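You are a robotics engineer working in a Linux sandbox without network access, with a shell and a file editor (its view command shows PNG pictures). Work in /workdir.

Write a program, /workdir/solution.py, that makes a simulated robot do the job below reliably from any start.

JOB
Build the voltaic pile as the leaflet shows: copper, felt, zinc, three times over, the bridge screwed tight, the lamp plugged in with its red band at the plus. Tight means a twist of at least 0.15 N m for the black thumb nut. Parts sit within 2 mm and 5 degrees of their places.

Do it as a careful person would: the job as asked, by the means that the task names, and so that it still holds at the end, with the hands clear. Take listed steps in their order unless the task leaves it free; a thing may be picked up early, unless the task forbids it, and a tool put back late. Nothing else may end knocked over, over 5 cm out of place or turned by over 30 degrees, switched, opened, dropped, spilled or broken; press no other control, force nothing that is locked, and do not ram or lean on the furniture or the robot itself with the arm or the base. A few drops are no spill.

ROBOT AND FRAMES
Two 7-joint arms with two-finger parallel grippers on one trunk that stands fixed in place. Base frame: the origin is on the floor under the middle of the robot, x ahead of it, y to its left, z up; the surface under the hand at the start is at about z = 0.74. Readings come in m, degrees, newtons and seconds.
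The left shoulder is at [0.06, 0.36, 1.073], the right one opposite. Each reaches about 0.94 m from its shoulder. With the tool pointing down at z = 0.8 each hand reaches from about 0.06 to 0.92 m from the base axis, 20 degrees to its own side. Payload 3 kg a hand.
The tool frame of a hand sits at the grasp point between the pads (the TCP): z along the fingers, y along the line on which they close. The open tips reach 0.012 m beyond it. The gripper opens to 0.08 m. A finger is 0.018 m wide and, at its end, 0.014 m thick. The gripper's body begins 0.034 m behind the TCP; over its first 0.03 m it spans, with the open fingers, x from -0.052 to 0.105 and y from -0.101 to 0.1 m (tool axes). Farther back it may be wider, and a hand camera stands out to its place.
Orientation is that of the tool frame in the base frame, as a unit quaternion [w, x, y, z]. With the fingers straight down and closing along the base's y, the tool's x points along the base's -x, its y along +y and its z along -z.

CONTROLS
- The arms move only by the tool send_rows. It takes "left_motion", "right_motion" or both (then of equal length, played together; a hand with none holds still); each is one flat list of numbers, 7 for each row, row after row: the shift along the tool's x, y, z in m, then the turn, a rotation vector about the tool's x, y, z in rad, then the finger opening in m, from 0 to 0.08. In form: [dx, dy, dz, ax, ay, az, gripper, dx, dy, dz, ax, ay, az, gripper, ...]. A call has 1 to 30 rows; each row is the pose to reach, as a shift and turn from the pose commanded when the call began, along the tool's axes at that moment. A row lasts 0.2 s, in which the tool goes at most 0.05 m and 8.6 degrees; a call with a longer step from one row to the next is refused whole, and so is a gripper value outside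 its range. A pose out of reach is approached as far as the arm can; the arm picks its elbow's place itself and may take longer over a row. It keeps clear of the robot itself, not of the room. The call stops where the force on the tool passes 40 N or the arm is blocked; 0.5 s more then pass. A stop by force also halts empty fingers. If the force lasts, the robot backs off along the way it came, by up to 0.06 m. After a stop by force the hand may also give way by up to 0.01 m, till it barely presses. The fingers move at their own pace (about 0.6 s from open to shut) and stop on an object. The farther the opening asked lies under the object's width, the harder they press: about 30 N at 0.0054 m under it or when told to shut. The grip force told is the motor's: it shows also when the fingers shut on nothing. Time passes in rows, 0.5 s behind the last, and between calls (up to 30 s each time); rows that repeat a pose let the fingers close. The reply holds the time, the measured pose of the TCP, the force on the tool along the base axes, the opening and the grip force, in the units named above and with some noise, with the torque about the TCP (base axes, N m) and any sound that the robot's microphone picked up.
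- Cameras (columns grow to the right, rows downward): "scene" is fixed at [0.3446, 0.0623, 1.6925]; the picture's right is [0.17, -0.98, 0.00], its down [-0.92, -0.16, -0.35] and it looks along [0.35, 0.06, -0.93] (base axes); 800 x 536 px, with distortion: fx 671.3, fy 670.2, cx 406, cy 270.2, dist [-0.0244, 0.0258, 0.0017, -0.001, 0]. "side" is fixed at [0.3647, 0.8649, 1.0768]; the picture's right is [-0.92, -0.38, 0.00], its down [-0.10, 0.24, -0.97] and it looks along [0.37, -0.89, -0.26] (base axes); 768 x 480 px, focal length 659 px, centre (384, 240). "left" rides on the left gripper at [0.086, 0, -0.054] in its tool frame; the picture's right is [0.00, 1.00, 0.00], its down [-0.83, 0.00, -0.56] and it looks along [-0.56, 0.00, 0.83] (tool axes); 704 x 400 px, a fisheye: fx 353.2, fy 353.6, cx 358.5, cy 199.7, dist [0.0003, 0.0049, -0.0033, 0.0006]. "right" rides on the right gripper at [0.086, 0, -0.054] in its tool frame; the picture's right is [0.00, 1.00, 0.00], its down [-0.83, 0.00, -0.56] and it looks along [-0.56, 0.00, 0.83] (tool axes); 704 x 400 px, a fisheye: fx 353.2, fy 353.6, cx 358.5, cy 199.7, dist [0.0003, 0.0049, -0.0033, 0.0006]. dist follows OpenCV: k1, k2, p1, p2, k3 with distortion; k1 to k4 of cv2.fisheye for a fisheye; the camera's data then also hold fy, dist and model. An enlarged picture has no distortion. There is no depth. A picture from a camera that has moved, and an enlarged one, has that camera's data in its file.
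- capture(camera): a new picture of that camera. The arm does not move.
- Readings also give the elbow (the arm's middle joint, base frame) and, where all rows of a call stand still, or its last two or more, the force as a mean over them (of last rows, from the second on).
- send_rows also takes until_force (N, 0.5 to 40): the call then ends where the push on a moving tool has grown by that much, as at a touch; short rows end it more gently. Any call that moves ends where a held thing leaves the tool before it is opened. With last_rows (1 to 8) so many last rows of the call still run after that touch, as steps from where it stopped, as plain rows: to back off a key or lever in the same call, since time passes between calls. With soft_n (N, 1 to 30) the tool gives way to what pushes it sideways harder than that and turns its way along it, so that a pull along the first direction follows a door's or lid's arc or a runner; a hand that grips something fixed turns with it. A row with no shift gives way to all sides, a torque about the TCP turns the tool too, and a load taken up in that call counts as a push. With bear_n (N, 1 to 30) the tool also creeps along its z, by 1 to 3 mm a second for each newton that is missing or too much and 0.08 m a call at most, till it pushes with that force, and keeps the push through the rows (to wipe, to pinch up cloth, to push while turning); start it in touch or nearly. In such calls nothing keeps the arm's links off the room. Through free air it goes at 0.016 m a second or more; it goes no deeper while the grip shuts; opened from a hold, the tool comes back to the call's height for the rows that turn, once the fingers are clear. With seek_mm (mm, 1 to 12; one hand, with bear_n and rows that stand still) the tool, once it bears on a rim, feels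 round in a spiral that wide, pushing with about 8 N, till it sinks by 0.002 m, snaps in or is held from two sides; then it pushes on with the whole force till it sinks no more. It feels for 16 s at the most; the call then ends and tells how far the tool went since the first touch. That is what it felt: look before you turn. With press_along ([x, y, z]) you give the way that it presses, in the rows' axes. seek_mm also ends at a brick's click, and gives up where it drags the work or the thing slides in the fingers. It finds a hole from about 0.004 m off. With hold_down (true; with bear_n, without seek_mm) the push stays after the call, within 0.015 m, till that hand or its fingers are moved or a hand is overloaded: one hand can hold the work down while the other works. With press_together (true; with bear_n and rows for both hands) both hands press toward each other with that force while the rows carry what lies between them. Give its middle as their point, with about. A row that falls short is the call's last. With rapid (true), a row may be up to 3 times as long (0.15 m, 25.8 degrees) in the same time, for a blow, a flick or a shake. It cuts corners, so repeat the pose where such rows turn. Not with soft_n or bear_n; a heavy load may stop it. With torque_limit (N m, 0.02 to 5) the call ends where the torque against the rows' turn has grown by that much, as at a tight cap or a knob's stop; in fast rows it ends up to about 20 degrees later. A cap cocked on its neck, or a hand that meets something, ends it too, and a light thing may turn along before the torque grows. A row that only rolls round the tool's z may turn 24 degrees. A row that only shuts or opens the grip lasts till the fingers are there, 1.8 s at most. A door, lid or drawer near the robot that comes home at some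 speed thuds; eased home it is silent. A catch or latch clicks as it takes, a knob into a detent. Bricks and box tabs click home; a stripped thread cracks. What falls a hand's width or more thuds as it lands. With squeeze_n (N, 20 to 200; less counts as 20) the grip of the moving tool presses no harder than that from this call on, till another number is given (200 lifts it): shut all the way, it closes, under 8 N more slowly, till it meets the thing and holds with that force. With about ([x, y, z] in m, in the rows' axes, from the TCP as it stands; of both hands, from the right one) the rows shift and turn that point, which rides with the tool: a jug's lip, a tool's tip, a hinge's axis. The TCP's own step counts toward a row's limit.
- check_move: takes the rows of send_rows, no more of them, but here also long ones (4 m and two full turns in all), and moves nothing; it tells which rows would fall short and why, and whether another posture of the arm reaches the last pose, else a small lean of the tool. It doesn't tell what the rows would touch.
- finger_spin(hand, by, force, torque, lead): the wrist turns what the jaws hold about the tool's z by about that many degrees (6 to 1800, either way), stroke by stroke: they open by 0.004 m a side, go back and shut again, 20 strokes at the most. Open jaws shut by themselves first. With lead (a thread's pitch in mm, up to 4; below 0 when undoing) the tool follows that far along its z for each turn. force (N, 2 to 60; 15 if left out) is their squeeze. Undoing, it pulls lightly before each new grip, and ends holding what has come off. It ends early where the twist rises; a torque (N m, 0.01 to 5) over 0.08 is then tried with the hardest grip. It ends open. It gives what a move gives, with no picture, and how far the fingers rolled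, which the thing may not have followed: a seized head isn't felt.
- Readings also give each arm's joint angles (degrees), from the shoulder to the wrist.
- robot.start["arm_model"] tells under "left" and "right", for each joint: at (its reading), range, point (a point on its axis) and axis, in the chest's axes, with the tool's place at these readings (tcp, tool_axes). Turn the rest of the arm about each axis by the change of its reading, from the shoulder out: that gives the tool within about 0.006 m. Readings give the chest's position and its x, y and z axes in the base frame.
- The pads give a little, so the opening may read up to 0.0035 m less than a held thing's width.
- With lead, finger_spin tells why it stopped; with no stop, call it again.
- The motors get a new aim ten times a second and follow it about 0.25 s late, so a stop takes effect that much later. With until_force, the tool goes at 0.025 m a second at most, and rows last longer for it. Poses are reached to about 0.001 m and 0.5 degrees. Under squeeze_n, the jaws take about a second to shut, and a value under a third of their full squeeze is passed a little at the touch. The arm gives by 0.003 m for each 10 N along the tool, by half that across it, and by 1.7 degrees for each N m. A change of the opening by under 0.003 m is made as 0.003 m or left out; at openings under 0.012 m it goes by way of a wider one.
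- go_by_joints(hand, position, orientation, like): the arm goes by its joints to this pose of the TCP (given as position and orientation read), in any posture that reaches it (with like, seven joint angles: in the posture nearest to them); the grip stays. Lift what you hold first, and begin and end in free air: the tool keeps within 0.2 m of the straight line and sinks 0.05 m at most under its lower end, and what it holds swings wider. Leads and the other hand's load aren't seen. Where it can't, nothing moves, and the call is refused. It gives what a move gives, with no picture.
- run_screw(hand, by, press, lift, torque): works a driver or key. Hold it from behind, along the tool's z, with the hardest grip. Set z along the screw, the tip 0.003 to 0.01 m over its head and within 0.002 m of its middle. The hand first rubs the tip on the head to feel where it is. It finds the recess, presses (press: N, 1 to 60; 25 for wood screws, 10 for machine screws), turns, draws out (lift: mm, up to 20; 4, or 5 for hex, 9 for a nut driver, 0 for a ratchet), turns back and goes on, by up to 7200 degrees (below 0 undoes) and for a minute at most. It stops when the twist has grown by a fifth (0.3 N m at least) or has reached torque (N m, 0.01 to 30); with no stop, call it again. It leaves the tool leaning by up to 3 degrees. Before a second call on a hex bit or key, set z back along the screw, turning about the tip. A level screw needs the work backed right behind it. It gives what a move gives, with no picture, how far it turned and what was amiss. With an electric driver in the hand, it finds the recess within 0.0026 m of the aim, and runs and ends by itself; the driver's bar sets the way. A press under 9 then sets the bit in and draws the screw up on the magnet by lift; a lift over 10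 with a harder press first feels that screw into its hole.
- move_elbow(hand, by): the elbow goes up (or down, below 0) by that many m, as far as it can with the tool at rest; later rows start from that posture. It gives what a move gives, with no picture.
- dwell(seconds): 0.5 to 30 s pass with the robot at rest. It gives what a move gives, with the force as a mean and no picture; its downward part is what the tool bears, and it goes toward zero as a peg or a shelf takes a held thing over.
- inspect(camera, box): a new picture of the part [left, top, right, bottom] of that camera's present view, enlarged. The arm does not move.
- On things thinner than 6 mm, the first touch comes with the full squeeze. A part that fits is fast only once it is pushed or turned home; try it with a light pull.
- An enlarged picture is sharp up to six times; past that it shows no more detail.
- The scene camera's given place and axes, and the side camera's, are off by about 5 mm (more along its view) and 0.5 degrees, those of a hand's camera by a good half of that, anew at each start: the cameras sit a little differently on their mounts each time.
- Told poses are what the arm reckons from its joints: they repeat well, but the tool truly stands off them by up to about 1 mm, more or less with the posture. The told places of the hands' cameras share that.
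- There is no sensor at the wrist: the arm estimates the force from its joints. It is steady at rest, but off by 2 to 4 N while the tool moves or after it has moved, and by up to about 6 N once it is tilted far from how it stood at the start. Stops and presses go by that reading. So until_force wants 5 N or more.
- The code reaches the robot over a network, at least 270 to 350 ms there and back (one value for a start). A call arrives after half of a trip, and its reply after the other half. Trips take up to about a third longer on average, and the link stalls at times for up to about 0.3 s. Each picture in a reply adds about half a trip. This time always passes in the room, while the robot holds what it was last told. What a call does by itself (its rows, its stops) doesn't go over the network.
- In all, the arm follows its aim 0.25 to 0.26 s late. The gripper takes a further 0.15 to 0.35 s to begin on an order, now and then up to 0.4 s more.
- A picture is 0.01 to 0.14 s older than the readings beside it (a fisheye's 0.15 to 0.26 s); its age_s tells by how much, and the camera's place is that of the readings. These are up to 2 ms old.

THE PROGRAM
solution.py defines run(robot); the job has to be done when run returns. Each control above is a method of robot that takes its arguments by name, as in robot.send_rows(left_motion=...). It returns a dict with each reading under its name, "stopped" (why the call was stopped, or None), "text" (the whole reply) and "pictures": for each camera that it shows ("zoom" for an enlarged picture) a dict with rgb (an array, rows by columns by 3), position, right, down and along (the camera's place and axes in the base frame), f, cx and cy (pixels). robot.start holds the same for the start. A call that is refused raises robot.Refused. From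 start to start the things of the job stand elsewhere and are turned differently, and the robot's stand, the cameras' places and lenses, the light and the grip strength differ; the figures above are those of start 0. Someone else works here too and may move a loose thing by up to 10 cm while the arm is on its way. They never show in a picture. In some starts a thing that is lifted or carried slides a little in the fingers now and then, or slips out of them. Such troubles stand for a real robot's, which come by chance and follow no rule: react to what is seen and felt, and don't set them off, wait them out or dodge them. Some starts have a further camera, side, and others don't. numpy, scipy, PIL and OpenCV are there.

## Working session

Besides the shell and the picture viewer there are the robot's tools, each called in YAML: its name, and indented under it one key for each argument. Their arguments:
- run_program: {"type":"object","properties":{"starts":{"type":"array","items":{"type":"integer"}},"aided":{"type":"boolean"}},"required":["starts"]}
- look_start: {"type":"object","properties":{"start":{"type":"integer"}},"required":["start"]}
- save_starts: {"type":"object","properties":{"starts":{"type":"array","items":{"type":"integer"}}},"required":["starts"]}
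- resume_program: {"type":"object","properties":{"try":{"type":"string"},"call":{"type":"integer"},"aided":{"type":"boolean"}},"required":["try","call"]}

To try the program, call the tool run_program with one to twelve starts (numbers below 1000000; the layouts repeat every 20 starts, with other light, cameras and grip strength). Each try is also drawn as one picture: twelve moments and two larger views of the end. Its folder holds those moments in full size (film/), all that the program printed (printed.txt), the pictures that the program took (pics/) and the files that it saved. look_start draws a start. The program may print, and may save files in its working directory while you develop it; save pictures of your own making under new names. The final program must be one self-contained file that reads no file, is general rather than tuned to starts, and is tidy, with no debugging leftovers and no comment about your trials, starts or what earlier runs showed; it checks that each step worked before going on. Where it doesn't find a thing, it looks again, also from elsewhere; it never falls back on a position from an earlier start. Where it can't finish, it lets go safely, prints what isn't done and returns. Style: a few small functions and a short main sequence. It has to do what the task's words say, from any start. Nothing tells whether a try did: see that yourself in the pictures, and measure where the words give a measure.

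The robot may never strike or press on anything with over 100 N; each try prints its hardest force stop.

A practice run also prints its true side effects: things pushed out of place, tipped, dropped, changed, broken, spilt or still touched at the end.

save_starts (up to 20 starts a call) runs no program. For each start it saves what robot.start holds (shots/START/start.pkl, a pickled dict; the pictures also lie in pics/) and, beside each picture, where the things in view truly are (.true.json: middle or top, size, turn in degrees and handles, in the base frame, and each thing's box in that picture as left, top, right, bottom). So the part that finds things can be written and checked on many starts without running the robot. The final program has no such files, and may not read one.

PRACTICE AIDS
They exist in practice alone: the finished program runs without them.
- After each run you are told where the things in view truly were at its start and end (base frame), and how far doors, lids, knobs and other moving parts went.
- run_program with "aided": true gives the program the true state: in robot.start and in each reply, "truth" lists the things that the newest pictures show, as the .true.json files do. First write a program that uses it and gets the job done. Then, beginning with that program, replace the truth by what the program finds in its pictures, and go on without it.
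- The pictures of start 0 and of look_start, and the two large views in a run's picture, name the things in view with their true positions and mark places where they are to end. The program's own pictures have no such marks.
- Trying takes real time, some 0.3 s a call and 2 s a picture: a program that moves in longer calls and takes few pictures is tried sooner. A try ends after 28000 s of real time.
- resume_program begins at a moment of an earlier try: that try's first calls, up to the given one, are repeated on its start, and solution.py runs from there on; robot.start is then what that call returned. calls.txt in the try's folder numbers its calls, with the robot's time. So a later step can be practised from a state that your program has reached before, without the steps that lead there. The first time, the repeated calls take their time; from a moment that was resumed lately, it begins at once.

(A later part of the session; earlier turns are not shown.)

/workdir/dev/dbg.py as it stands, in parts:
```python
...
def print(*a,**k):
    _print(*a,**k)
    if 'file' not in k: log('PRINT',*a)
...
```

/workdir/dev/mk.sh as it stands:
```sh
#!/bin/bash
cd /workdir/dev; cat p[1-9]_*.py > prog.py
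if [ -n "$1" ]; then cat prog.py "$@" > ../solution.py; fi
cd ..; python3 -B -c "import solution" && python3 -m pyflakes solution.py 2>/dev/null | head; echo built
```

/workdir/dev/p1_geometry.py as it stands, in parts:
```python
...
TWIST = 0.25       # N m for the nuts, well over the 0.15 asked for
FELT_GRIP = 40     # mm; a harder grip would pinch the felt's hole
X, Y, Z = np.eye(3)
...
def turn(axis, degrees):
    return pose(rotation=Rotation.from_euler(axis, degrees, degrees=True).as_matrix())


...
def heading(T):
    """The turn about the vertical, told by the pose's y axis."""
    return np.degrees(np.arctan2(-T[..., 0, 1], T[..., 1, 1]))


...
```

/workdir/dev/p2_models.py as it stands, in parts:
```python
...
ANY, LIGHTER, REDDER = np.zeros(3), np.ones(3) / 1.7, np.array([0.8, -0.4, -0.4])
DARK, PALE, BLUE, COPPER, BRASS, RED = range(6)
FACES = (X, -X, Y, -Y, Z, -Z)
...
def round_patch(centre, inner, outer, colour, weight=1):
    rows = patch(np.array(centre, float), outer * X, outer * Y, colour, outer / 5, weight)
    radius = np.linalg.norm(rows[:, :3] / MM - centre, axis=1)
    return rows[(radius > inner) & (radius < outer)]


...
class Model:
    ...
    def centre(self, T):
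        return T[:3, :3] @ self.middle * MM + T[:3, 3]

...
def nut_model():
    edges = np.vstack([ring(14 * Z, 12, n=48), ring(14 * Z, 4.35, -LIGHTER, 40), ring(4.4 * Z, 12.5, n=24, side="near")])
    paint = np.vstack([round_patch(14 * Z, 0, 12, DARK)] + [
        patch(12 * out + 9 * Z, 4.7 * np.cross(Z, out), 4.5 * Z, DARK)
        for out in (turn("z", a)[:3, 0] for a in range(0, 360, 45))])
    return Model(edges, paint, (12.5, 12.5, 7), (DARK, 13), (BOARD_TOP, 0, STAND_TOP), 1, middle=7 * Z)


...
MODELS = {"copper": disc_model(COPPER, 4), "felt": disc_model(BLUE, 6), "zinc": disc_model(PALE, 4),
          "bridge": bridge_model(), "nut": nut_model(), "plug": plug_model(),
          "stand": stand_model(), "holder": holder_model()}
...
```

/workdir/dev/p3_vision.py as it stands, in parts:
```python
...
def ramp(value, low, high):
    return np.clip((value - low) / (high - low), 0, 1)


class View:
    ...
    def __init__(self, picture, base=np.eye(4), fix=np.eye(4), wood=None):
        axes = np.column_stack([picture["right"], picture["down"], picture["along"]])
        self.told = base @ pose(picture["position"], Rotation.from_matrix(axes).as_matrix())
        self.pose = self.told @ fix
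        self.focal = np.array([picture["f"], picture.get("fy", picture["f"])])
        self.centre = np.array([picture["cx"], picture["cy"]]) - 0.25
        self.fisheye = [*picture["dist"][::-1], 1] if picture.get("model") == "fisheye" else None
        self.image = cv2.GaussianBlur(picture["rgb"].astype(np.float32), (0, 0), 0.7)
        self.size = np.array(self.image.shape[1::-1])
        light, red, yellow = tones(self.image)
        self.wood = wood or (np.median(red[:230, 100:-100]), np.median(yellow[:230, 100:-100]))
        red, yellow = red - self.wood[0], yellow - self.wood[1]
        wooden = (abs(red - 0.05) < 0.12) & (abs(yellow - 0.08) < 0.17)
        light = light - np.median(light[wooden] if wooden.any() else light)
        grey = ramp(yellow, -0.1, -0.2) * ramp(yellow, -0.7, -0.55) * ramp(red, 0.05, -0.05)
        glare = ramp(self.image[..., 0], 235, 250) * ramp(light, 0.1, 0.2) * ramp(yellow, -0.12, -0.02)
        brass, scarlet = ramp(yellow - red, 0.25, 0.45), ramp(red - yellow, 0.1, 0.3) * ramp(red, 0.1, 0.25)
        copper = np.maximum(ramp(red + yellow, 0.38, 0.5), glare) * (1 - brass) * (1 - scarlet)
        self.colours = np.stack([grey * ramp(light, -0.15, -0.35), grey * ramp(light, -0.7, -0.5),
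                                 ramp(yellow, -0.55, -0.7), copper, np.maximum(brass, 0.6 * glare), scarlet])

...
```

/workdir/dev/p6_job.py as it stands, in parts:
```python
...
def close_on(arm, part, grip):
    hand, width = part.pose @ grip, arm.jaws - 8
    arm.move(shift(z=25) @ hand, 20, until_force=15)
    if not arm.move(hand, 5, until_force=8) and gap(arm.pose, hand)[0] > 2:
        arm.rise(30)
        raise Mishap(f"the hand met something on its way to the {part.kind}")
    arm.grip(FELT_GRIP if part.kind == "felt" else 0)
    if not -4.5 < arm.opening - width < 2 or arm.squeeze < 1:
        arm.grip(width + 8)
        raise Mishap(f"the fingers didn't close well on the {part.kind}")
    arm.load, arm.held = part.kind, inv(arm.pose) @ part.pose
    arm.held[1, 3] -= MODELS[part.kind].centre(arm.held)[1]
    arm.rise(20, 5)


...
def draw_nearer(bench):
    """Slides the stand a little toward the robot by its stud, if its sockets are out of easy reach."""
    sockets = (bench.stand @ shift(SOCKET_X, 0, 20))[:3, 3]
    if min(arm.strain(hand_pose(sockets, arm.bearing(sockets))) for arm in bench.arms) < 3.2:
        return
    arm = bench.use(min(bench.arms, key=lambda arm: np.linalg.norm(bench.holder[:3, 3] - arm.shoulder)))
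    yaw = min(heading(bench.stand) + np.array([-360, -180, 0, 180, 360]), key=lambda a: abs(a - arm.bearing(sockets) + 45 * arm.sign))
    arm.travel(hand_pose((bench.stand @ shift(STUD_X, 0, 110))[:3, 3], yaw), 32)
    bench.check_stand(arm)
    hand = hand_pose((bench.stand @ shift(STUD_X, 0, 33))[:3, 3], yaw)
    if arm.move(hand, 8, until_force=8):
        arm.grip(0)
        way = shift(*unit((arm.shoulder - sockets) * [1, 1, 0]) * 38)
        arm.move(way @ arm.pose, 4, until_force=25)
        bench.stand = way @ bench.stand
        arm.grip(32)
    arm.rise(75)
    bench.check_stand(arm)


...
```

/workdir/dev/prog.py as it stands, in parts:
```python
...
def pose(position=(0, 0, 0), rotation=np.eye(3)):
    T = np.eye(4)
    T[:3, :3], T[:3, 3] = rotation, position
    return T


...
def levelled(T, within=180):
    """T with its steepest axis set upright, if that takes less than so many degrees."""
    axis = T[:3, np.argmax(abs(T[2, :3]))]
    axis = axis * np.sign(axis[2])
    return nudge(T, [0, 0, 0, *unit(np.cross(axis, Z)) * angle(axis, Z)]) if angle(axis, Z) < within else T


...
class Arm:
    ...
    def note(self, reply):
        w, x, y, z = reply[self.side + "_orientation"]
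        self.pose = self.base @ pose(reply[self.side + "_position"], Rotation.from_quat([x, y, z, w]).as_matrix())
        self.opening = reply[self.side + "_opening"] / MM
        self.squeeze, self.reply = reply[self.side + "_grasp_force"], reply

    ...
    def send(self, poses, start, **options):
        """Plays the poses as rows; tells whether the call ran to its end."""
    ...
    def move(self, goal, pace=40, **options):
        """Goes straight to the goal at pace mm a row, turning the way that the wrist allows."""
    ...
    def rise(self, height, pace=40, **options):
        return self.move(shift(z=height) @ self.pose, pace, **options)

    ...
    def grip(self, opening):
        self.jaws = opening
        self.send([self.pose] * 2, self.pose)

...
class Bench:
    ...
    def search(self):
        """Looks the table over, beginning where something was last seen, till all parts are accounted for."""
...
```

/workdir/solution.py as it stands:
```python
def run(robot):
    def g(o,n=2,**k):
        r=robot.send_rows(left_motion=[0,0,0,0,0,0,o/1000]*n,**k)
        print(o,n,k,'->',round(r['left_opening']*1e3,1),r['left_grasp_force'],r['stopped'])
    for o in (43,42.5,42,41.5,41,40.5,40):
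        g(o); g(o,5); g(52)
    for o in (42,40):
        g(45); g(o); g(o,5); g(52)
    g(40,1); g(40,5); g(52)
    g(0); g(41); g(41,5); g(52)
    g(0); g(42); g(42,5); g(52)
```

View /workdir/v/a.png

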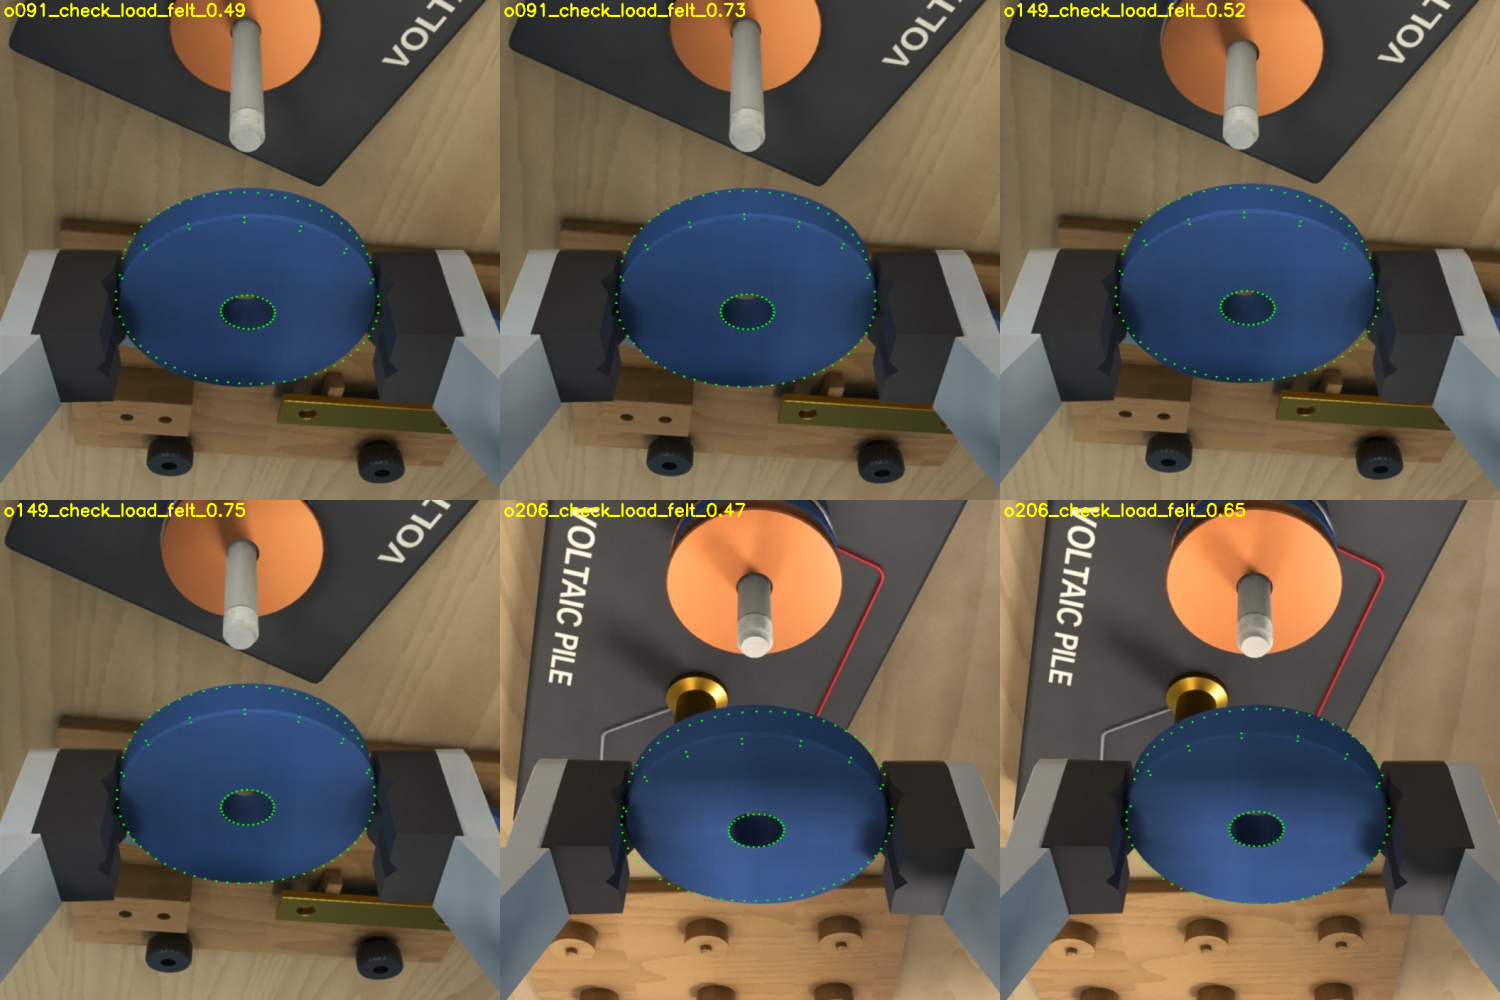

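```bash
cd /workdir/dev; cat > sub.py <<'E'
def sub(f,a,b):
    s=open(f).read(); assert s.count(a)==1,(f,a,s.count(a)); open(f,'w').write(s.replace(a,b))
E
python3 - <<'E'
from sub import sub
sub('p1_geometry.py','FELT_GRIP = 40 ','FELT_GRIP = 41 ')
sub('p6_job.py','''    arm.grip(FELT_GRIP if part.kind == "felt" else 0)
    if not -4.5''','''    arm.grip(0)
    if part.kind == "felt" and arm.opening > 30:
        arm.grip(FELT_GRIP)
    if not -4.5''')
sub('p6_job.py','''    arm.held[1, 3] -= MODELS[part.kind].centre(arm.held)[1]
''','''    if MODELS[part.kind].symmetry == 1:
        arm.held = arm.held @ turn("z", heading(arm.held))
    arm.held[1, 3] -= MODELS[part.kind].centre(arm.held)[1]
''')
sub('p2_models.py','DARK, PALE, BLUE, COPPER, BRASS, RED = range(6)','GREY, DARK, PALE, BLUE, COPPER, BRASS, RED = range(7)')
sub('p2_models.py','round_patch(14 * Z, 0, 12, DARK)','round_patch(14 * Z, 0, 12, GREY)')
sub('p3_vision.py','np.stack([grey * ramp(light, -0.15','np.stack([grey, grey * ramp(light, -0.15')
E
./mk.sh dbg.py; sed -n 1,60p ev2.py
```

```text
built
import sys,time,collections,os
from tools import *
import prog as P
from prog import np
KN={'copper':'copper disc','felt':'felt disc','zinc':'zinc disc','bridge':'brass bridge','nut':'black thumb nut','plug':'lamp plug'}
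good=collections.defaultdict(list);bad=collections.defaultdict(list);tm=collections.Counter()
kinds=sys.argv[2:] or KN; ims=[]
for d in sorted(glob.glob(f'../runs/{sys.argv[1]}*')):
    i=int(d.split('start')[1]); TT=truth(i); cal=pickle.load(open(d+'/cal.pkl','rb')); ps=pics(d.split('/')[-1]); ps=[p for p in ps if not p['name'].startswith('000')]
    for h,off in(('left',7),('right',22)):
      for n,(x,y) in enumerate(((.72,.12),(.72,.32),(.55,.32),(.55,.12))):
       c0=np.array([x,y*(1 if h=='left' else -1)+.06,.74])
       for z in (0,1):
        v=P.View(ps[off+2*n+z],*cal[h]); ims.append(ps[off+2*n+z]['rgb'])
        for k in kinds:
            t0=time.time();D=P.detect(v,P.MODELS[k],c0,150);tm[k,z]+=time.time()-t0
            tr=[np.array(t['centre']) for t in TT if t['name']==KN[k]]
            used=set()
            for T,q in D:
                c=P.MODELS[k].centre(T); dd=[np.hypot(*(c-t)[:2]) for t in tr]
                if min(dd)<.012: good[k,z].append(q); used.add(int(np.argmin(dd)))
                else: bad[k,z].append((round(q,2),i,h[0],n,c.round(2).tolist()))
            for j,t in enumerate(tr):
                if j not in used and np.hypot(*(t-c0)[:2])<.13 and v.inside(v.project(t),25): print('MISS',i,h,n,z,k,t,v.project(t).round())
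np.set_printoptions(suppress=True,precision=2)
for k in product(kinds,(0,1)) if 0 else [(k,z) for k in kinds for z in (0,1)]: print(k,len(good[k]),np.percentile(good[k] or [0],[0,5,20,50,100]),'t',round(tm[k],1),'bad',len(bad[k]),[(float(a),*b) for a,*b in sorted(bad[k])[::-1][:3]])
sheet(ims[1::2][:16],4,w=450)
```

```bash
cd /workdir/dev; cat > summ.py <<'E'
import sys,glob,re,numpy as np
for d in sorted(glob.glob(f'/workdir/runs/{sys.argv[1]}*'),key=lambda s:(s.split('/')[-1][:3],int(s.split('start')[1]))):
    L=open(d+'/log.txt').read().split('\n'); print('##',d.split('/')[-1],L[-2][:40],'minE',min(int(m) for l in L for m in re.findall(r' E(-?\d+)$',l)))
    step='';spins=[]
    for l in L:
        if '====' in l: step=l.split('step')[1]
        show=False
        if 'PRINT' in l and 'built' not in l: show=True
        if 'STOP' in l and ' seat ' not in l: show=True
        if 'stopped in' in l and not any(w in l for w in('screw_on','thread<plug_in','lay_down')): show=True
        if 'seek_mm' in l or 'draw_nearer' in l: show=True
        if 'press<plug_in' in l and 'snap' not in l: show=True
        m=re.search(r'fit (\w+) (\w+) .* q([\d.]+) p([\d.]+) d \[(.*)\]',l)
        if m and m[1] not in('scan',):
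            dd=np.array(m[5].split(),float)
            if float(m[3])<.55 or np.linalg.norm(dd[:3])>(5 if m[1] in('pick_up','check_holder') else 3) or abs(dd[3:]).max()>5: show=True
        if "'by': 1800" in l: spins.append(re.search(r'(\d+)\.0 E',l)[1]+('T' if 'twist' in l else 'H' if 'too hard' in l else ''))
        if 'is_seated<' in l and spins and spins[-1]!='|': spins.append('|')
        if show: print('  ',step[:9].strip(),re.sub(r'\s+',' ',l.replace('the commanded pose is now the measured one','').replace('the force on the tool changed by as much as was asked','FORCE'))[:int(sys.argv[2]) if len(sys.argv)>2 else 150])
    print('   spins',' '.join(spins))
E
python3 summ.py 027_start3
```

```text
## 027_start3 [341 1119s] cpu 21.703913295 minE -430
   2 felt [91 167s] fit check_load felt [637.7 21.3 854.6] y-34.3 t2.9 q0.73 p0.95 d [ 0.4 -2.8 -1.9 -2.7 1.7 -0.2]
   2 felt [91 167s] fit check_load felt [637.7 22.6 855.4] y-34.1 t0.3 q0.49 p0.96 d [ 0. 1.3 0.8 -0. 0. -0. ]
   4 copper [122 227s] fit pick_up copper [605.6 283.1 756.4] y2.2 t0.0 q0.88 p0.99 d [-2.1 -1.2 4.7 0. 0. 0. ]
   5 felt [149 283s] fit check_load felt [639.2 21.5 854.3] y-34.5 t3.4 q0.75 p0.95 d [ 0.3 -2.9 -1.8 -2.8 1.7 -0.2]
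   5 felt [149 283s] fit check_load felt [639.1 23. 855.3] y-34.3 t0.2 q0.52 p0.96 d [-0. 1.5 1. -0. 0. -0. ]
   7 copper [193 373s] R thread<slip_on [637.9 24.5 820.4] F [0.8, -1.0, -0.9] o 42.8 28.6 {'until_force': 10} stopped in row 7 (right hand): FORCE; the commanded
   7 copper [196 376s] fit is_seated copper [637.2 26.8 790.4] y70.7 t0.2 q0.54 p0.89 d [-0.2 2. -2.1 -0.2 0.1 0. ]
   8 felt [206 396s] fit check_load felt [637.5 29.7 854.7] y26.4 t3.8 q0.65 p0.96 d [-0.2 4.4 -2.5 3.5 1.5 0.6]
   8 felt [206 396s] fit check_load felt [637.6 27.2 856.5] y25.8 t0.4 q0.47 p0.95 d [ 0.1 -2.4 1.7 0. 0. -0. ]
   9 zinc [217 420s] fit pick_up zinc [ 621.3 -127.6 756.4] y-11.8 t0.0 q0.91 p0.98 d [ 1.3 -1.7 4.8 0. 0. 0. ]
   10 bridg [237 460s] fit pick_up bridge [ 747.7 -186.1 756.4] y4.0 t0.0 q0.85 p1.00 d [-0.3 -1.8 2.3 11.7 1.6 0.6]
   12 nut [300 1024s] PRINT UNSEATED nut
   13 plug [307 1042s] STOP plug holder [ 629.8 -201.9 784.8] y93.4 t129.9
   13 plug [339 1112s] fit is_seated plug [683.7 156.4 759.7] y70.6 t0.3 q0.52 p0.65 d [ 0.5 -0.2 -0.3 -0. 0.3 -0.1]
   spins 1070 900 252T 76T | 1060 900 184T 580 92T 32T |
```

run_program:
  starts: [1,2,4,7,9,12]

```text
start 1: the program ran to its end; ended at 2332 s after 953 calls; force stops 0; side effects: none; picture: runs/029_start1/film.png
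truly, at the start (base frame, m): pile stand middle [0.568, 0.141, 0.78], turned -29.0 degrees; copper disc middle [0.695, 0.385, 0.759], turned -91.0 degrees; felt disc middle [0.551, 0.388, 0.76], turned -91.0 degrees; zinc disc middle [0.562, -0.077, 0.759], turned -89.0 degrees; copper disc middle [0.55, 0.312, 0.759], turned -91.0 degrees; felt disc middle [0.706, -0.074, 0.76], turned -89.0 degrees; zinc disc middle [0.622, 0.31, 0.759], turned -91.0 degrees; copper disc middle [0.634, -0.075, 0.759], turned -89.0 degrees; felt disc middle [0.694, 0.309, 0.76], turned -91.0 degrees; zinc disc middle [0.623, 0.386, 0.759], turned -91.0 degrees; brass bridge middle [0.686, -0.142, 0.759], turned 1.0 degrees; black thumb nut middle [0.69, -0.185, 0.755], turned 144.0 degrees; black thumb nut middle [0.611, -0.195, 0.755], turned 13.0 degrees; lamp plug middle [0.467, -0.128, 0.75], turned -96.0 degrees; fittings board middle [0.635, -0.128, 0.753], turned -89.0 degrees; disc board middle [0.623, 0.348, 0.75], turned -91.0 degrees
truly, at the end (base frame, m): pile stand middle [0.568, 0.138, 0.78], turned -32.0 degrees; copper disc middle [0.515, 0.17, 0.767], turned -132.0 degrees; felt disc middle [0.515, 0.171, 0.772], turned -128.0 degrees; zinc disc middle [0.514, 0.17, 0.804], turned -73.0 degrees; copper disc middle [0.515, 0.171, 0.781], turned -124.0 degrees; felt disc middle [0.515, 0.17, 0.8], turned -52.0 degrees; zinc disc middle [0.515, 0.171, 0.777], turned -123.0 degrees; copper disc middle [0.515, 0.171, 0.795], turned -76.0 degrees; felt disc middle [0.515, 0.171, 0.786], turned -113.0 degrees; zinc disc middle [0.515, 0.171, 0.791], turned -118.0 degrees; brass bridge middle [0.546, 0.151, 0.809], turned 148.0 degrees; black thumb nut middle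 [0.578, 0.132, 0.818], turned -78.0 degrees; black thumb nut middle [0.515, 0.171, 0.818], turned 97.0 degrees; lamp plug middle [0.467, -0.128, 0.75], turned -96.0 degrees; disc board middle [0.623, 0.348, 0.75], turned -91.0 degrees; orange t-shirt middle [0.589, 0.697, 0.771], its own corners (two of the hem, then the upper outer ends) [[0.621, 0.708, 0.749], [0.595, 0.715, 0.741], [0.531, 0.783, 0.741], [0.616, 0.597, 0.742]], the middle of its top edge [0.545, 0.68, 0.742], 21% lying open
Step 12: the nut didn't come tight.
Step 12: no nut is to be seen.
Step 12: no nut is to be seen.
Step 12: no nut is to be seen.
Step 12: no nut is to be seen.
Step 12: no nut is to be seen.
Step 12: no nut is to be seen.
Step 12: no nut is to be seen.
Giving up: the nut wouldn't go on.
Not done: nut, plug.

start 2: the program ran to its end; ended at 1136 s after 362 calls; force stops 0; side effects: none; picture: runs/029_start2/film.png
truly, at the start (base frame, m): pile stand middle [0.668, -0.012, 0.78], turned -105.0 degrees; copper disc middle [0.767, 0.249, 0.759], turned -93.0 degrees; felt disc middle [0.623, 0.256, 0.76], turned -93.0 degrees; zinc disc middle [0.613, -0.222, 0.759], turned -90.0 degrees; copper disc middle [0.62, 0.18, 0.759], turned -93.0 degrees; felt disc middle [0.757, -0.222, 0.76], turned -90.0 degrees; zinc disc middle [0.692, 0.177, 0.759], turned -93.0 degrees; copper disc middle [0.685, -0.222, 0.759], turned -90.0 degrees; felt disc middle [0.764, 0.173, 0.76], turned -93.0 degrees; zinc disc middle [0.695, 0.252, 0.759], turned -93.0 degrees; brass bridge middle [0.735, -0.29, 0.759], turned 0.0 degrees; black thumb nut middle [0.75, -0.344, 0.755], turned -90.0 degrees; black thumb nut middle [0.688, -0.352, 0.755], turned -152.0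 degrees; lamp plug middle [0.535, -0.289, 0.75], turned -23.0 degrees; disc board middle [0.693, 0.214, 0.75], turned -93.0 degrees; orange t-shirt middle [0.639, 0.547, 0.771], its own corners (two of the hem, then the upper outer ends) [[0.671, 0.558, 0.749], [0.645, 0.565, 0.741], [0.581, 0.633, 0.741], [0.666, 0.447, 0.742]], the middle of its top edge [0.595, 0.53, 0.742], 21% lying open
truly, at the end (base frame, m): pile stand middle [0.666, -0.012, 0.78], turned -105.0 degrees; copper disc middle [0.683, 0.048, 0.767], turned -126.0 degrees; felt disc middle [0.682, 0.048, 0.799], turned -109.0 degrees; zinc disc middle [0.683, 0.048, 0.791], turned -72.0 degrees; copper disc middle [0.682, 0.048, 0.781], turned -109.0 degrees; felt disc middle [0.682, 0.047, 0.772], turned -65.0 degrees; zinc disc middle [0.682, 0.048, 0.777], turned -112.0 degrees; copper disc middle [0.682, 0.047, 0.794], turned -70.0 degrees; felt disc middle [0.683, 0.047, 0.786], turned -129.0 degrees; zinc disc middle [0.683, 0.048, 0.804], turned -107.0 degrees; brass bridge middle [0.672, 0.012, 0.809], turned 74.0 degrees; black thumb nut middle [0.682, 0.048, 0.818], turned -8.0 degrees; black thumb nut middle [0.663, -0.024, 0.818], turned 71.0 degrees; lamp plug middle [0.466, -0.102, 0.75], turned -148.0 degrees; orange t-shirt middle [0.639, 0.547, 0.771], its own corners (two of the hem, then the upper outer ends) [[0.671, 0.558, 0.749], [0.645, 0.565, 0.741], [0.581, 0.633, 0.741], [0.666, 0.447, 0.742]], the middle of its top edge [0.595, 0.53, 0.742], 21% lying open; fittings board middle [0.685, -0.275, 0.753], turned -90.0 degrees
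Step 11: the part slipped out of the fingers.
Step 13: the plug's holder isn't to be seen.
Step 13: the plug's holder isn't to be seen.
Step 13: the plug's holder isn't to be seen.
Step 13: the plug's holder isn't to be seen.
Step 13: the plug's holder isn't to be seen.
Step 13: the plug's holder isn't to be seen.
Step 13: the plug's holder isn't to be seen.
Step 13: the plug's holder isn't to be seen.
Giving up: the plug wouldn't go on.
Not done: plug.

start 4: the program ran to its end; ended at 1128 s after 408 calls; force stops 0; side effects: none; picture: runs/029_start4/film.png
truly, at the start (base frame, m): pile stand middle [0.633, 0.207, 0.78], turned -3.0 degrees; copper disc middle [0.697, 0.456, 0.759], turned -90.0 degrees; felt disc middle [0.553, 0.456, 0.76], turned -90.0 degrees; zinc disc middle [0.56, -0.025, 0.759], turned -90.0 degrees; copper disc middle [0.554, 0.38, 0.759], turned -90.0 degrees; felt disc middle [0.704, -0.026, 0.76], turned -90.0 degrees; zinc disc middle [0.626, 0.38, 0.759], turned -90.0 degrees; copper disc middle [0.632, -0.025, 0.759], turned -90.0 degrees; felt disc middle [0.698, 0.38, 0.76], turned -90.0 degrees; zinc disc middle [0.625, 0.456, 0.759], turned -90.0 degrees; brass bridge middle [0.681, -0.094, 0.759], turned 0.0 degrees; black thumb nut middle [0.734, -0.143, 0.755], turned 130.0 degrees; black thumb nut middle [0.664, -0.138, 0.755], turned 33.0 degrees; lamp plug middle [0.495, -0.091, 0.75], turned -119.0 degrees; fittings board middle [0.632, -0.078, 0.753], turned -90.0 degrees; disc board middle [0.626, 0.418, 0.75], turned -90.0 degrees
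truly, at the end (base frame, m): pile stand middle [0.631, 0.206, 0.78], turned -3.0 degrees; copper disc middle [0.57, 0.208, 0.767], turned -120.0 degrees; felt disc middle [0.569, 0.208, 0.786], turned -115.0 degrees; zinc disc middle [0.569, 0.209, 0.791], turned -71.0 degrees; copper disc middle [0.569, 0.209, 0.781], turned -115.0 degrees; felt disc middle [0.569, 0.208, 0.8], turned -57.0 degrees; zinc disc middle [0.569, 0.209, 0.804], turned -105.0 degrees; copper disc middle [0.569, 0.209, 0.795], turned -62.0 degrees; felt disc middle [0.569, 0.208, 0.772], turned -113.0 degrees; zinc disc middle [0.57, 0.209, 0.777], turned -119.0 degrees; brass bridge middle [0.606, 0.206, 0.809], turned -3.0 degrees; black thumb nut middle [0.569, 0.209, 0.818], turned -86.0 degrees; black thumb nut middle [0.643, 0.205, 0.818], turned -168.0 degrees; lamp plug middle [0.563, -0.098, 0.776], turned -90.0 degrees; disc board middle [0.626, 0.418, 0.75], turned -90.0 degrees; orange t-shirt middle [0.589, 0.747, 0.771], its own corners (two of the hem, then the upper outer ends) [[0.621, 0.758, 0.749], [0.595, 0.765, 0.741], [0.531, 0.833, 0.741], [0.616, 0.647, 0.742]], the middle of its top edge [0.545, 0.73, 0.742], 21% lying open
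Step 10: no hand can take the bridge where it lies.
Step 12: the nut is no longer where it was.
Step 13: the plug is no longer where it was.
Step 13: no hand can take the plug where it lies.
Step 13: the right hand didn't get where it was sent.
Step 13: the right hand didn't get where it was sent.
Step 13: the right hand didn't get where it was sent.
Step 13: the right hand didn't get where it was sent.
Giving up: the plug wouldn't go on.
Not done: plug.

start 7: the program ran to its end; ended at 1131 s after 369 calls; force stops 0; side effects: none; picture: runs/029_start7/film.png
truly, at the start (base frame, m): pile stand middle [0.746, -0.031, 0.78], turned 46.0 degrees; copper disc middle [0.794, 0.27, 0.759], turned -81.0 degrees; felt disc middle [0.652, 0.247, 0.76], turned -81.0 degrees; zinc disc middle [0.675, -0.223, 0.759], turned -94.0 degrees; copper disc middle [0.664, 0.172, 0.759], turned -81.0 degrees; felt disc middle [0.818, -0.233, 0.76], turned -94.0 degrees; zinc disc middle [0.735, 0.184, 0.759], turned -81.0 degrees; copper disc middle [0.746, -0.228, 0.759], turned -94.0 degrees; felt disc middle [0.806, 0.195, 0.76], turned -81.0 degrees; zinc disc middle [0.723, 0.259, 0.759], turned -81.0 degrees; brass bridge middle [0.792, -0.299, 0.759], turned -4.0 degrees; black thumb nut middle [0.778, -0.362, 0.755], turned 174.0 degrees; black thumb nut middle [0.728, -0.349, 0.755], turned -94.0 degrees; lamp plug middle [0.606, -0.344, 0.751], turned 180.0 degrees; disc board middle [0.729, 0.221, 0.75], turned -81.0 degrees; fittings board middle [0.743, -0.281, 0.753], turned -94.0 degrees
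truly, at the end (base frame, m): pile stand middle [0.713, -0.049, 0.78], turned 45.0 degrees; copper disc middle [0.668, -0.092, 0.781], turned -111.0 degrees; felt disc middle [0.668, -0.092, 0.786], turned -99.0 degrees; zinc disc middle [0.668, -0.092, 0.804], turned -75.0 degrees; copper disc middle [0.669, -0.092, 0.767], turned -92.0 degrees; felt disc middle [0.668, -0.092, 0.799], turned -71.0 degrees; zinc disc middle [0.669, -0.092, 0.777], turned -98.0 degrees; copper disc middle [0.668, -0.092, 0.795], turned -81.0 degrees; felt disc middle [0.669, -0.092, 0.772], turned -97.0 degrees; zinc disc middle [0.669, -0.092, 0.791], turned -109.0 degrees; brass bridge middle [0.695, -0.067, 0.809], turned 44.0 degrees; black thumb nut middle [0.669, -0.093, 0.818], turned -111.0 degrees; black thumb nut middle [0.721, -0.041, 0.818], turned 106.0 degrees; lamp plug middle [0.768, 0.006, 0.771], turned 45.0 degrees; orange t-shirt middle [0.689, 0.547, 0.771], its own corners (two of the hem, then the upper outer ends) [[0.721, 0.558, 0.749], [0.695, 0.565, 0.741], [0.631, 0.633, 0.741], [0.716, 0.447, 0.742]], the middle of its top edge [0.645, 0.53, 0.742], 21% lying open
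Step 11: the nut is no longer where it was.
Step 12: the nut is no longer where it was.
Step 12: the nut is no longer where it was.
The pile is built.

start 9: the program ran to its end; ended at 1416 s after 414 calls; force stops 0; side effects: none; picture: runs/029_start9/film.png
truly, at the start (base frame, m): pile stand middle [0.738, 0.151, 0.78], turned 144.0 degrees; copper disc middle [0.808, 0.463, 0.759], turned -87.0 degrees; felt disc middle [0.664, 0.455, 0.76], turned -87.0 degrees; zinc disc middle [0.663, -0.022, 0.759], turned -90.0 degrees; copper disc middle [0.668, 0.379, 0.759], turned -87.0 degrees; felt disc middle [0.807, -0.022, 0.76], turned -90.0 degrees; zinc disc middle [0.74, 0.383, 0.759], turned -87.0 degrees; copper disc middle [0.735, -0.022, 0.759], turned -90.0 degrees; felt disc middle [0.811, 0.387, 0.76], turned -87.0 degrees; zinc disc middle [0.736, 0.459, 0.759], turned -87.0 degrees; brass bridge middle [0.785, -0.09, 0.759], turned 0.0 degrees; black thumb nut middle [0.807, -0.129, 0.755], turned 16.0 degrees; black thumb nut middle [0.707, -0.111, 0.755], turned 12.0 degrees; lamp plug middle [0.581, -0.066, 0.75], turned -168.0 degrees; fittings board middle [0.735, -0.075, 0.753], turned -90.0 degrees
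truly, at the end (base frame, m): pile stand middle [0.735, 0.152, 0.78], turned 143.0 degrees; copper disc middle [0.784, 0.115, 0.767], turned -113.0 degrees; felt disc middle [0.785, 0.115, 0.772], turned -119.0 degrees; zinc disc middle [0.785, 0.115, 0.777], turned -82.0 degrees; copper disc middle [0.784, 0.115, 0.795], turned -119.0 degrees; felt disc middle [0.784, 0.115, 0.8], turned -135.0 degrees; zinc disc middle [0.785, 0.115, 0.791], turned -117.0 degrees; copper disc middle [0.784, 0.115, 0.781], turned -81.0 degrees; felt disc middle [0.785, 0.115, 0.786], turned -119.0 degrees; zinc disc middle [0.785, 0.115, 0.805], turned -114.0 degrees; brass bridge middle [0.755, 0.137, 0.809], turned 142.0 degrees; black thumb nut middle [0.785, 0.115, 0.818], turned 177.0 degrees; black thumb nut middle [0.726, 0.159, 0.818], turned -114.0 degrees; lamp plug middle [0.673, 0.199, 0.771], turned 143.0 degrees; disc board middle [0.738, 0.421, 0.75], turned -87.0 degrees
Step 10: no hand can take the bridge where it lies.
Step 12: no hand can take the nut where it lies.
The pile is built.

start 12: the program ran to its end; ended at 1160 s after 388 calls; force stops 0; side effects: none; picture: runs/029_start12/film.png
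truly, at the start (base frame, m): pile stand middle [0.648, 0.018, 0.78], turned -164.0 degrees; copper disc middle [0.799, 0.294, 0.759], turned -82.0 degrees; felt disc middle [0.656, 0.274, 0.76], turned -82.0 degrees; zinc disc middle [0.663, -0.171, 0.759], turned -91.0 degrees; copper disc middle [0.667, 0.199, 0.759], turned -82.0 degrees; felt disc middle [0.807, -0.172, 0.76], turned -90.0 degrees; zinc disc middle [0.738, 0.209, 0.759], turned -82.0 degrees; copper disc middle [0.735, -0.172, 0.759], turned -90.0 degrees; felt disc middle [0.809, 0.218, 0.76], turned -82.0 degrees; zinc disc middle [0.728, 0.284, 0.759], turned -82.0 degrees; brass bridge middle [0.785, -0.24, 0.759], turned 0.0 degrees; black thumb nut middle [0.832, -0.29, 0.755], turned -121.0 degrees; black thumb nut middle [0.756, -0.295, 0.755], turned 116.0 degrees; lamp plug middle [0.642, -0.205, 0.758], turned 58.0 degrees; disc board middle [0.733, 0.246, 0.75], turned -82.0 degrees; fittings board middle [0.735, -0.225, 0.753], turned -90.0 degrees
truly, at the end (base frame, m): pile stand middle [0.647, 0.018, 0.78], turned -164.0 degrees; copper disc middle [0.707, 0.035, 0.781], turned -112.0 degrees; felt disc middle [0.707, 0.036, 0.786], turned -76.0 degrees; zinc disc middle [0.707, 0.036, 0.805], turned -60.0 degrees; copper disc middle [0.706, 0.036, 0.795], turned -97.0 degrees; felt disc middle [0.707, 0.035, 0.772], turned -63.0 degrees; zinc disc middle [0.707, 0.036, 0.777], turned -98.0 degrees; copper disc middle [0.707, 0.035, 0.767], turned -71.0 degrees; felt disc middle [0.706, 0.035, 0.8], turned -143.0 degrees; zinc disc middle [0.707, 0.036, 0.791], turned -110.0 degrees; brass bridge middle [0.671, 0.026, 0.809], turned 16.0 degrees; black thumb nut middle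 [0.636, 0.015, 0.818], turned 82.0 degrees; black thumb nut middle [0.707, 0.035, 0.818], turned -114.0 degrees; lamp plug middle [0.572, -0.003, 0.771], turned -164.0 degrees; orange t-shirt middle [0.689, 0.597, 0.771], its own corners (two of the hem, then the upper outer ends) [[0.721, 0.608, 0.749], [0.695, 0.615, 0.741], [0.631, 0.683, 0.741], [0.716, 0.497, 0.742]], the middle of its top edge [0.645, 0.58, 0.742], 21% lying open
Step 2: the fingers didn't close well on the felt.
Step 5: the part slipped out of the fingers.
Step 5: the fingers didn't close well on the felt.
Step 8: the fingers didn't close well on the felt.
Step 13: the plug is no longer where it was.
The pile is built.
```

```bash
cd /workdir/dev; python3 summ.py 029_start1 135 | awk '!s[substr($0,index($0,"]"))]++' | head -60;  python3 summ.py 029_start2 135 | head -50
```

```text
## 029_start1 [953 2332s] cpu 208.45090640400002 minE -430
   1 copper [101 167s] L thread<slip_on [514. 172.6 820.1] F [-1.5, -1.0, -0.5] o 43.2 27.5 {'until_force': 10} stopped in row 6 (left hand): FORCE
   1 copper [104 170s] fit is_seated copper [514.1 169.5 763. ] y-29.0 t2.0 q0.54 p0.90 d [ 0.7 -2.3 -1.5 2. 0.5 0. ]
   4 copper [145 251s] fit pick_up copper [549.5 311.9 756.4] y-14.0 t0.0 q0.94 p0.99 d [-0.3 -1.9 4.8 0. 0. 0. ]
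   6 zinc [184 327s] fit pick_up zinc [623.3 386.4 756.4] y-4.4 t0.0 q0.88 p0.96 d [-2.3 -0.4 4.7 0. 0. 0. ]
   7 copper [205 369s] fit pick_up copper [635.7 -76.1 756.4] y0.9 t0.0 q0.91 p0.99 d [ 1.1 -1.6 5. -0. 0. 0. ]
   9 zinc [242 442s] fit pick_up zinc [563.7 -77.6 756.4] y-1.2 t0.0 q0.88 p0.98 d [-1.1 -1.5 5. -0. 0. 0. ]
   10 bridg [261 480s] fit pick_up bridge [ 687.2 -143.3 756.5] y1.3 t0.0 q0.80 p0.96 d [ 0.1 -0.9 2.4 -8.8 0.2 0.1]
   10 bridg [278 519s] R press<thread [512.1 170.6 818.9] F [-0.3, -0.6, -0.6] o 21.8 27.1 {'bear_n': 6, 'seek_mm': 2} stopped in row 3 (right hand
   12 nut [304 795s] fit pick_up nut [ 690.8 -186. 748. ] y-3.5 t0.0 q0.85 p0.83 d [ 1.5 -1.9 -4.9 -5.6 -6.9 -0.1]
   12 nut [327 1285s] PRINT Step 12: the nut didn't come tight.
   12 nut [416 1430s] PRINT Step 12: no nut is to be seen.
   12 nut [952 2328s] PRINT Giving up: the nut wouldn't go on.
   12 nut [953 2332s] PRINT Not done: nut, plug.
   spins 1060 900 402T 326T | 1060 900 447T 911 186T 900 210T 637
## 029_start12 [388 1160s] cpu 22.732554693999997 minE -442
   2 felt [92 174s] PRINT Step 2: the fingers didn't close well on the felt.
   2 felt [108 210s] fit check_load felt [706.5 37.9 850.1] y75.8 t1.0 q0.95 p0.96 d [ 0.2 0.5 -6.1 -0.3 -1. -1. ]
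   4 copper [153 305s] L thread<slip_on [708.6 37.4 822.3] F [-0.1, -0.2, 1.2] o 42.6 37.3 {'until_force': 10} stopped in row 8 (left hand): FORCE;
   4 copper [154 312s] L press<thread [707.7 36.1 791.5] F [-0.4, -1.2, 3.2] o 42.6 37.8 {'bear_n': 6, 'seek_mm': 2} stopped in row 3 (left hand): 
   5 felt [166 335s] L close_on<pick_up [656.7 274.6 770.3] F [1.3, -1.1, -1.0] o 37.1 21.9 stopped in row 1 (left hand): the held thing left the
   5 felt [167 338s] PRINT Step 5: the part slipped out of the fingers.
   5 felt [178 360s] PRINT Step 5: the fingers didn't close well on the felt.
   8 felt [245 495s] PRINT Step 8: the fingers didn't close well on the felt.
   13 plug [346 1065s] fit pick_up plug [ 647.2 -197.5 783. ] y171.5 t86.1 q0.36 p0.30 d [-12.6 -0.4 -0.2 -5.3 1.8 3.4]
   13 plug [346 1065s] PRINT Step 13: the plug is no longer where it was.
   13 plug [355 1089s] STOP plug holder [ 667. -249.6 785.5] y90.0 t130.1
   spins 1060 890 87T 144T | 1070 900 68T 142T |
## 029_start2 [362 1136s] cpu 24.033659226 minE -465
   1 copper [85 148s] fit is_seated copper [684.9 45.2 762.9] y-105.2 t2.0 q0.65 p0.90 d [ 0.8 -2.6 -1.6 2. 0.5 0. ]
   7 copper [186 360s] fit pick_up copper [ 685.4 -220.8 756.4] y-6.3 t0.0 q0.91 p0.99 d [ 0.1 -1.9 4.7 -0. 0. 0. ]
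   8 felt [206 402s] fit pick_up felt [623.2 255.3 756.5] y0.4 t0.0 q0.95 p0.99 d [ 1.1 -0.6 -0.7 -4.1 -9.8 0. ]
   11 nut [273 537s] R travel<hover [ 687.4 -220.4 860.1] F [0.1, -0.8, -0.1] o 0.0 24.2 stopped in row 5 (right hand): the held thing left the t
   11 nut [273 537s] PRINT Step 11: the part slipped out of the fingers.
   13 plug [324 1069s] fit pick_up plug [ 525.2 -284.1 750.2] y156.7 t90.0 q0.53 p0.65 d [-0.4 -0.3 -0.3 -0. 0. 0.2]
   13 plug [328 1081s] STOP plug holder [ 616.5 -282.3 785.4] y90.2 t120.0
   13 plug [334 1092s] fit check_holder holder [ 618.8 -296.2 765.7] y90.0 t0.0 q0.34 p0.00 d [ 2.3 -3.3 0.2 -0. 0. 0.1]
   13 plug [334 1092s] PRINT Step 13: the plug's holder isn't to be seen.
   13 plug [334 1092s] STOP plug holder [ 616.4 -284. 787. ] y90.2 t120.0
   13 plug [337 1096s] fit check_holder holder [ 619.8 -297.6 766.5] y89.9 t0.1 q0.31 p0.00 d [ 3.2 -4.8 1. -0.1 -0. 0.1]
   13 plug [337 1096s] PRINT Step 13: the plug's holder isn't to be seen.
   13 plug [337 1096s] STOP plug holder [ 616.5 -284.1 787. ] y90.2 t120.0
   13 plug [340 1099s] fit check_holder holder [ 624.8 -297.7 766.1] y89.9 t0.1 q0.30 p0.00 d [ 8.3 -4.9 0.6 -0.1 -0. 0. ]
   13 plug [340 1099s] PRINT Step 13: the plug's holder isn't to be seen.
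   13 plug [340 1099s] STOP plug holder [ 616.3 -284.2 786.7] y90.2 t120.0
   13 plug [343 1102s] fit check_holder holder [ 624.6 -297.5 766.2] y89.9 t0.1 q0.30 p0.00 d [ 8. -4.6 0.7 -0.1 -0. 0. ]
   13 plug [343 1102s] PRINT Step 13: the plug's holder isn't to be seen.
   13 plug [343 1102s] STOP plug holder [ 616.4 -284.3 786.7] y90.1 t120.0
   13 plug [346 1106s] fit check_holder holder [ 616.7 -297.5 766.3] y89.9 t0.0 q0.29 p0.00 d [ 0.2 -4.6 0.8 -0. 0. 0.1]
   13 plug [346 1106s] PRINT Step 13: the plug's holder isn't to be seen.
   13 plug [346 1106s] STOP plug holder [ 616.4 -284.3 786.7] y90.1 t120.0
   13 plug [349 1109s] fit check_holder holder [ 617.3 -298.6 766.2] y89.9 t0.0 q0.31 p0.00 d [ 0.7 -5.8 0.7 -0. 0. 0.1]
   13 plug [349 1109s] PRINT Step 13: the plug's holder isn't to be seen.
   13 plug [349 1109s] STOP plug holder [ 616.9 -284.3 786.6] y90.1 t120.0
   13 plug [352 1112s] fit check_holder holder [ 619.5 -297.8 766.6] y89.9 t0.1 q0.33 p0.00 d [ 2.9 -4.9 1.1 -0.1 -0. 0.1]
   13 plug [352 1112s] PRINT Step 13: the plug's holder isn't to be seen.
   13 plug [352 1112s] STOP plug holder [ 616.5 -284.2 786.6] y90.1 t120.0
   13 plug [355 1116s] fit check_holder holder [ 624.7 -297.9 766.1] y89.8 t0.1 q0.27 p0.00 d [ 8.1 -5.1 0.6 -0.1 -0. -0. ]
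   13 plug [355 1116s] PRINT Step 13: the plug's holder isn't to be seen.
   13 plug [355 1116s] PRINT Giving up: the plug wouldn't go on.
   13 plug [362 1136s] PRINT Not done: plug.
   spins 1050 900 120T 611 70T 145T | 1070 900 63T 39T |
```

```bash
cd /workdir/dev; grep -E "screw_on|is_seated nut|check_stand" ../runs/029_start1/log.txt | tail -24 | sed "s/{'by.*1.25}//" | cut -c1-150; python3 - <<'E'
import glob
print(open(glob.glob('/workdir/runs/029_start1/calls.txt')[0]).read().split('\n')[317:329])
E
```

```text
[233 425s]   fit check_stand stand [570.1 140.4 760. ] y-29.1 t0.1 q0.87 p0.75 d [-0. -0.  0. -0. -0.  0.]
[252 461s]   fit check_stand stand [570.  140.7 760. ] y-29.1 t0.1 q0.85 p0.74 d [-0.1  0.3 -0.   0.  -0.  -0. ]
[274 504s]   fit check_stand stand [570.  140.4 759.8] y-29.1 t0.0 q0.84 p0.41 d [-0.  -0.3 -0.2  0.  -0.  -0. ]
[292 546s]   fit check_stand stand [569.5 139.9 760.1] y-28.7 t0.0 q0.76 p0.67 d [-0.5 -0.5  0.1  0.  -0.   0.4]
[293 550s] R approach<screw_on [514.  171.  848.3] F [-1.0, 0.2, 0.4] o 25.0 26.7 {'until_force': 12}    E-168
[294 552s] R approach<screw_on [513.5 170.9 835.6] F [0.6, -1.6, -0.2] o 25.0 26.1 {'until_force': 12}    E-166
[295 554s] R screw_on<install [513.6 170.9 831.8] F [0.4, 0.5, -0.2] o 25.0 27.5 {'until_force': 6} stopped in row 7 (right hand): the force on the to
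[296 617s] R screw_on<install [514.1 168.9 830.3] F [-1.6, 0.4, -0.3] o 38.9 0.1    1060.0 E-131
[297 678s] R screw_on<install [513.7 170.2 829.7] F [0.4, -1.2, -1.1] o 38.9 0.1    900.0 E-133
[298 726s] R screw_on<install [513.6 170.3 828.8] F [-0.3, 0.0, -2.5] o 38.6 0.0  the twist at the wrist rose to the torque asked for  402.0 E-176
[299 786s] R screw_on<install [513.7 170.1 829.1] F [0.1, -0.7, -2.3] o 39.4 0.1  the twist at the wrist rose to the torque asked for  326.0 E-185
[301 789s]   fit is_seated nut [515.3 170.3 809.8] y-28.7 t0.1 q0.85 p0.94 d [ 0.2  0.5 -0.7  0.  -0.1  0. ]
[316 819s]   fit check_stand stand [569.5 139.9 759.8] y-28.9 t0.0 q0.78 p0.79 d [ 0.1 -0.  -0.2  0.  -0.  -0.1]
[317 823s] R approach<screw_on [579.2 134.3 849. ] F [-0.5, -1.0, -0.9] o 24.7 27.5 {'until_force': 12}    E-203
[318 825s] R approach<screw_on [579.4 134.6 836.2] F [-0.1, 0.8, -0.1] o 24.7 27.3 {'until_force': 12}    E-200
[319 827s] R screw_on<install [578.8 134.6 832.7] F [1.2, 1.1, 0.5] o 24.5 27.3 {'until_force': 6} stopped in row 7 (right hand): the force on the too
[320 890s] R screw_on<install [579.1 133.4 831.2] F [-0.4, 0.8, 0.1] o 38.6 0.0    1060.0 E-146
[321 952s] R screw_on<install [578.7 134.2 829.5] F [0.0, 1.0, -1.6] o 38.6 0.1    900.0 E-144
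[322 1017s] R screw_on<install [578.4 133.5 828.7] F [-0.6, -0.3, -1.9] o 38.4 0.1  the twist at the wrist rose to the torque asked for  447.0 E-228
[323 1088s] R screw_on<install [579.2 132.6 828.6] F [0.5, -0.2, -1.0] o 38.9 0.0    911.0 E-185
[324 1125s] R screw_on<install [578.4 133.  829. ] F [-0.4, 0.7, -0.2] o 38.4 0.1  the twist at the wrist rose to the torque asked for  186.0 E-203
[325 1187s] R screw_on<install [578.9 130.2 829.4] F [-1.1, -0.4, 0.1] o 38.9 0.1    900.0 E-144
[326 1225s] R screw_on<install [578.1 130.9 829.9] F [0.0, -0.1, -0.9] o 38.6 0.0  the twist at the wrist rose to the torque asked for  210.0 E-190
[327 1285s] R screw_on<install [578.1 131.2 829.9] F [0.7, -0.9, -1.1] o 38.9 0.0    637.0 E-178
['318 824.7 s send_rows', '319 826.8 s send_rows', '320 890.2 s finger_spin', '321 951.5 s finger_spin', '322 1016.8 s finger_spin', '323 1087.9 s finger_spin', '324 1124.8 s finger_spin', '325 1186.7 s finger_spin', '326 1224.7 s finger_spin', '327 1285.1 s finger_spin', '328 1286.9 s send_rows', '329 1290.1 s send_rows']
```

```bash
cd /workdir/dev; cat > x6.py <<'E'

def bare(robot,side):
    a=Arm.__new__(Arm); a.robot,a.side,a.sign=robot,side,1 if side=='left' else -1
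    a.shoulder=np.array([.06,.36*a.sign,1.073]); a.base,a.fix,a.wood=np.eye(4),np.eye(4),None
    a.load=a.held=None; a.note(robot.start); a.jaws=a.opening
    return a
def run(robot):
    a=bare(robot,'right'); 
    def tell(w): print(w,show(a.pose),'o%.1f'%a.opening,a.reply['right_ft_force'],a.reply['right_ft_torque'],(a.reply['stopped'] or '')[:60],a.reply.get('fingers rolled',''))
    tell('start')
    hand=a.pose.copy(); hand[:3,3]=[.5790,.1345,.8327-.0075]; hand=levelled(hand)
    for rep in range(4):
        a.jaws=38; a.move(hand,5,until_force=8); tell('at')
        a.grip(0); tell('grip')
        a.send([a.pose@turn('z',2*i) for i in range(1,21)],a.pose,torque_limit=(.2,.2,.25,.3)[rep]); tell('turn')
        a.note(robot.dwell(seconds=1)); tell('dwell')
        a.grip(38); tell('open')
    for f in (40,40,15):
        a.move(hand,5,until_force=8)
        a.note(robot.finger_spin(hand='right',by=120,force=f,torque=.22,lead=1.25)); a.jaws=a.opening; tell(f'spin {f}')
    print(a.reply['text'][-500:])
    a.rise(60)
E
./mk.sh dbg.py x6.py
```

```text
built
```

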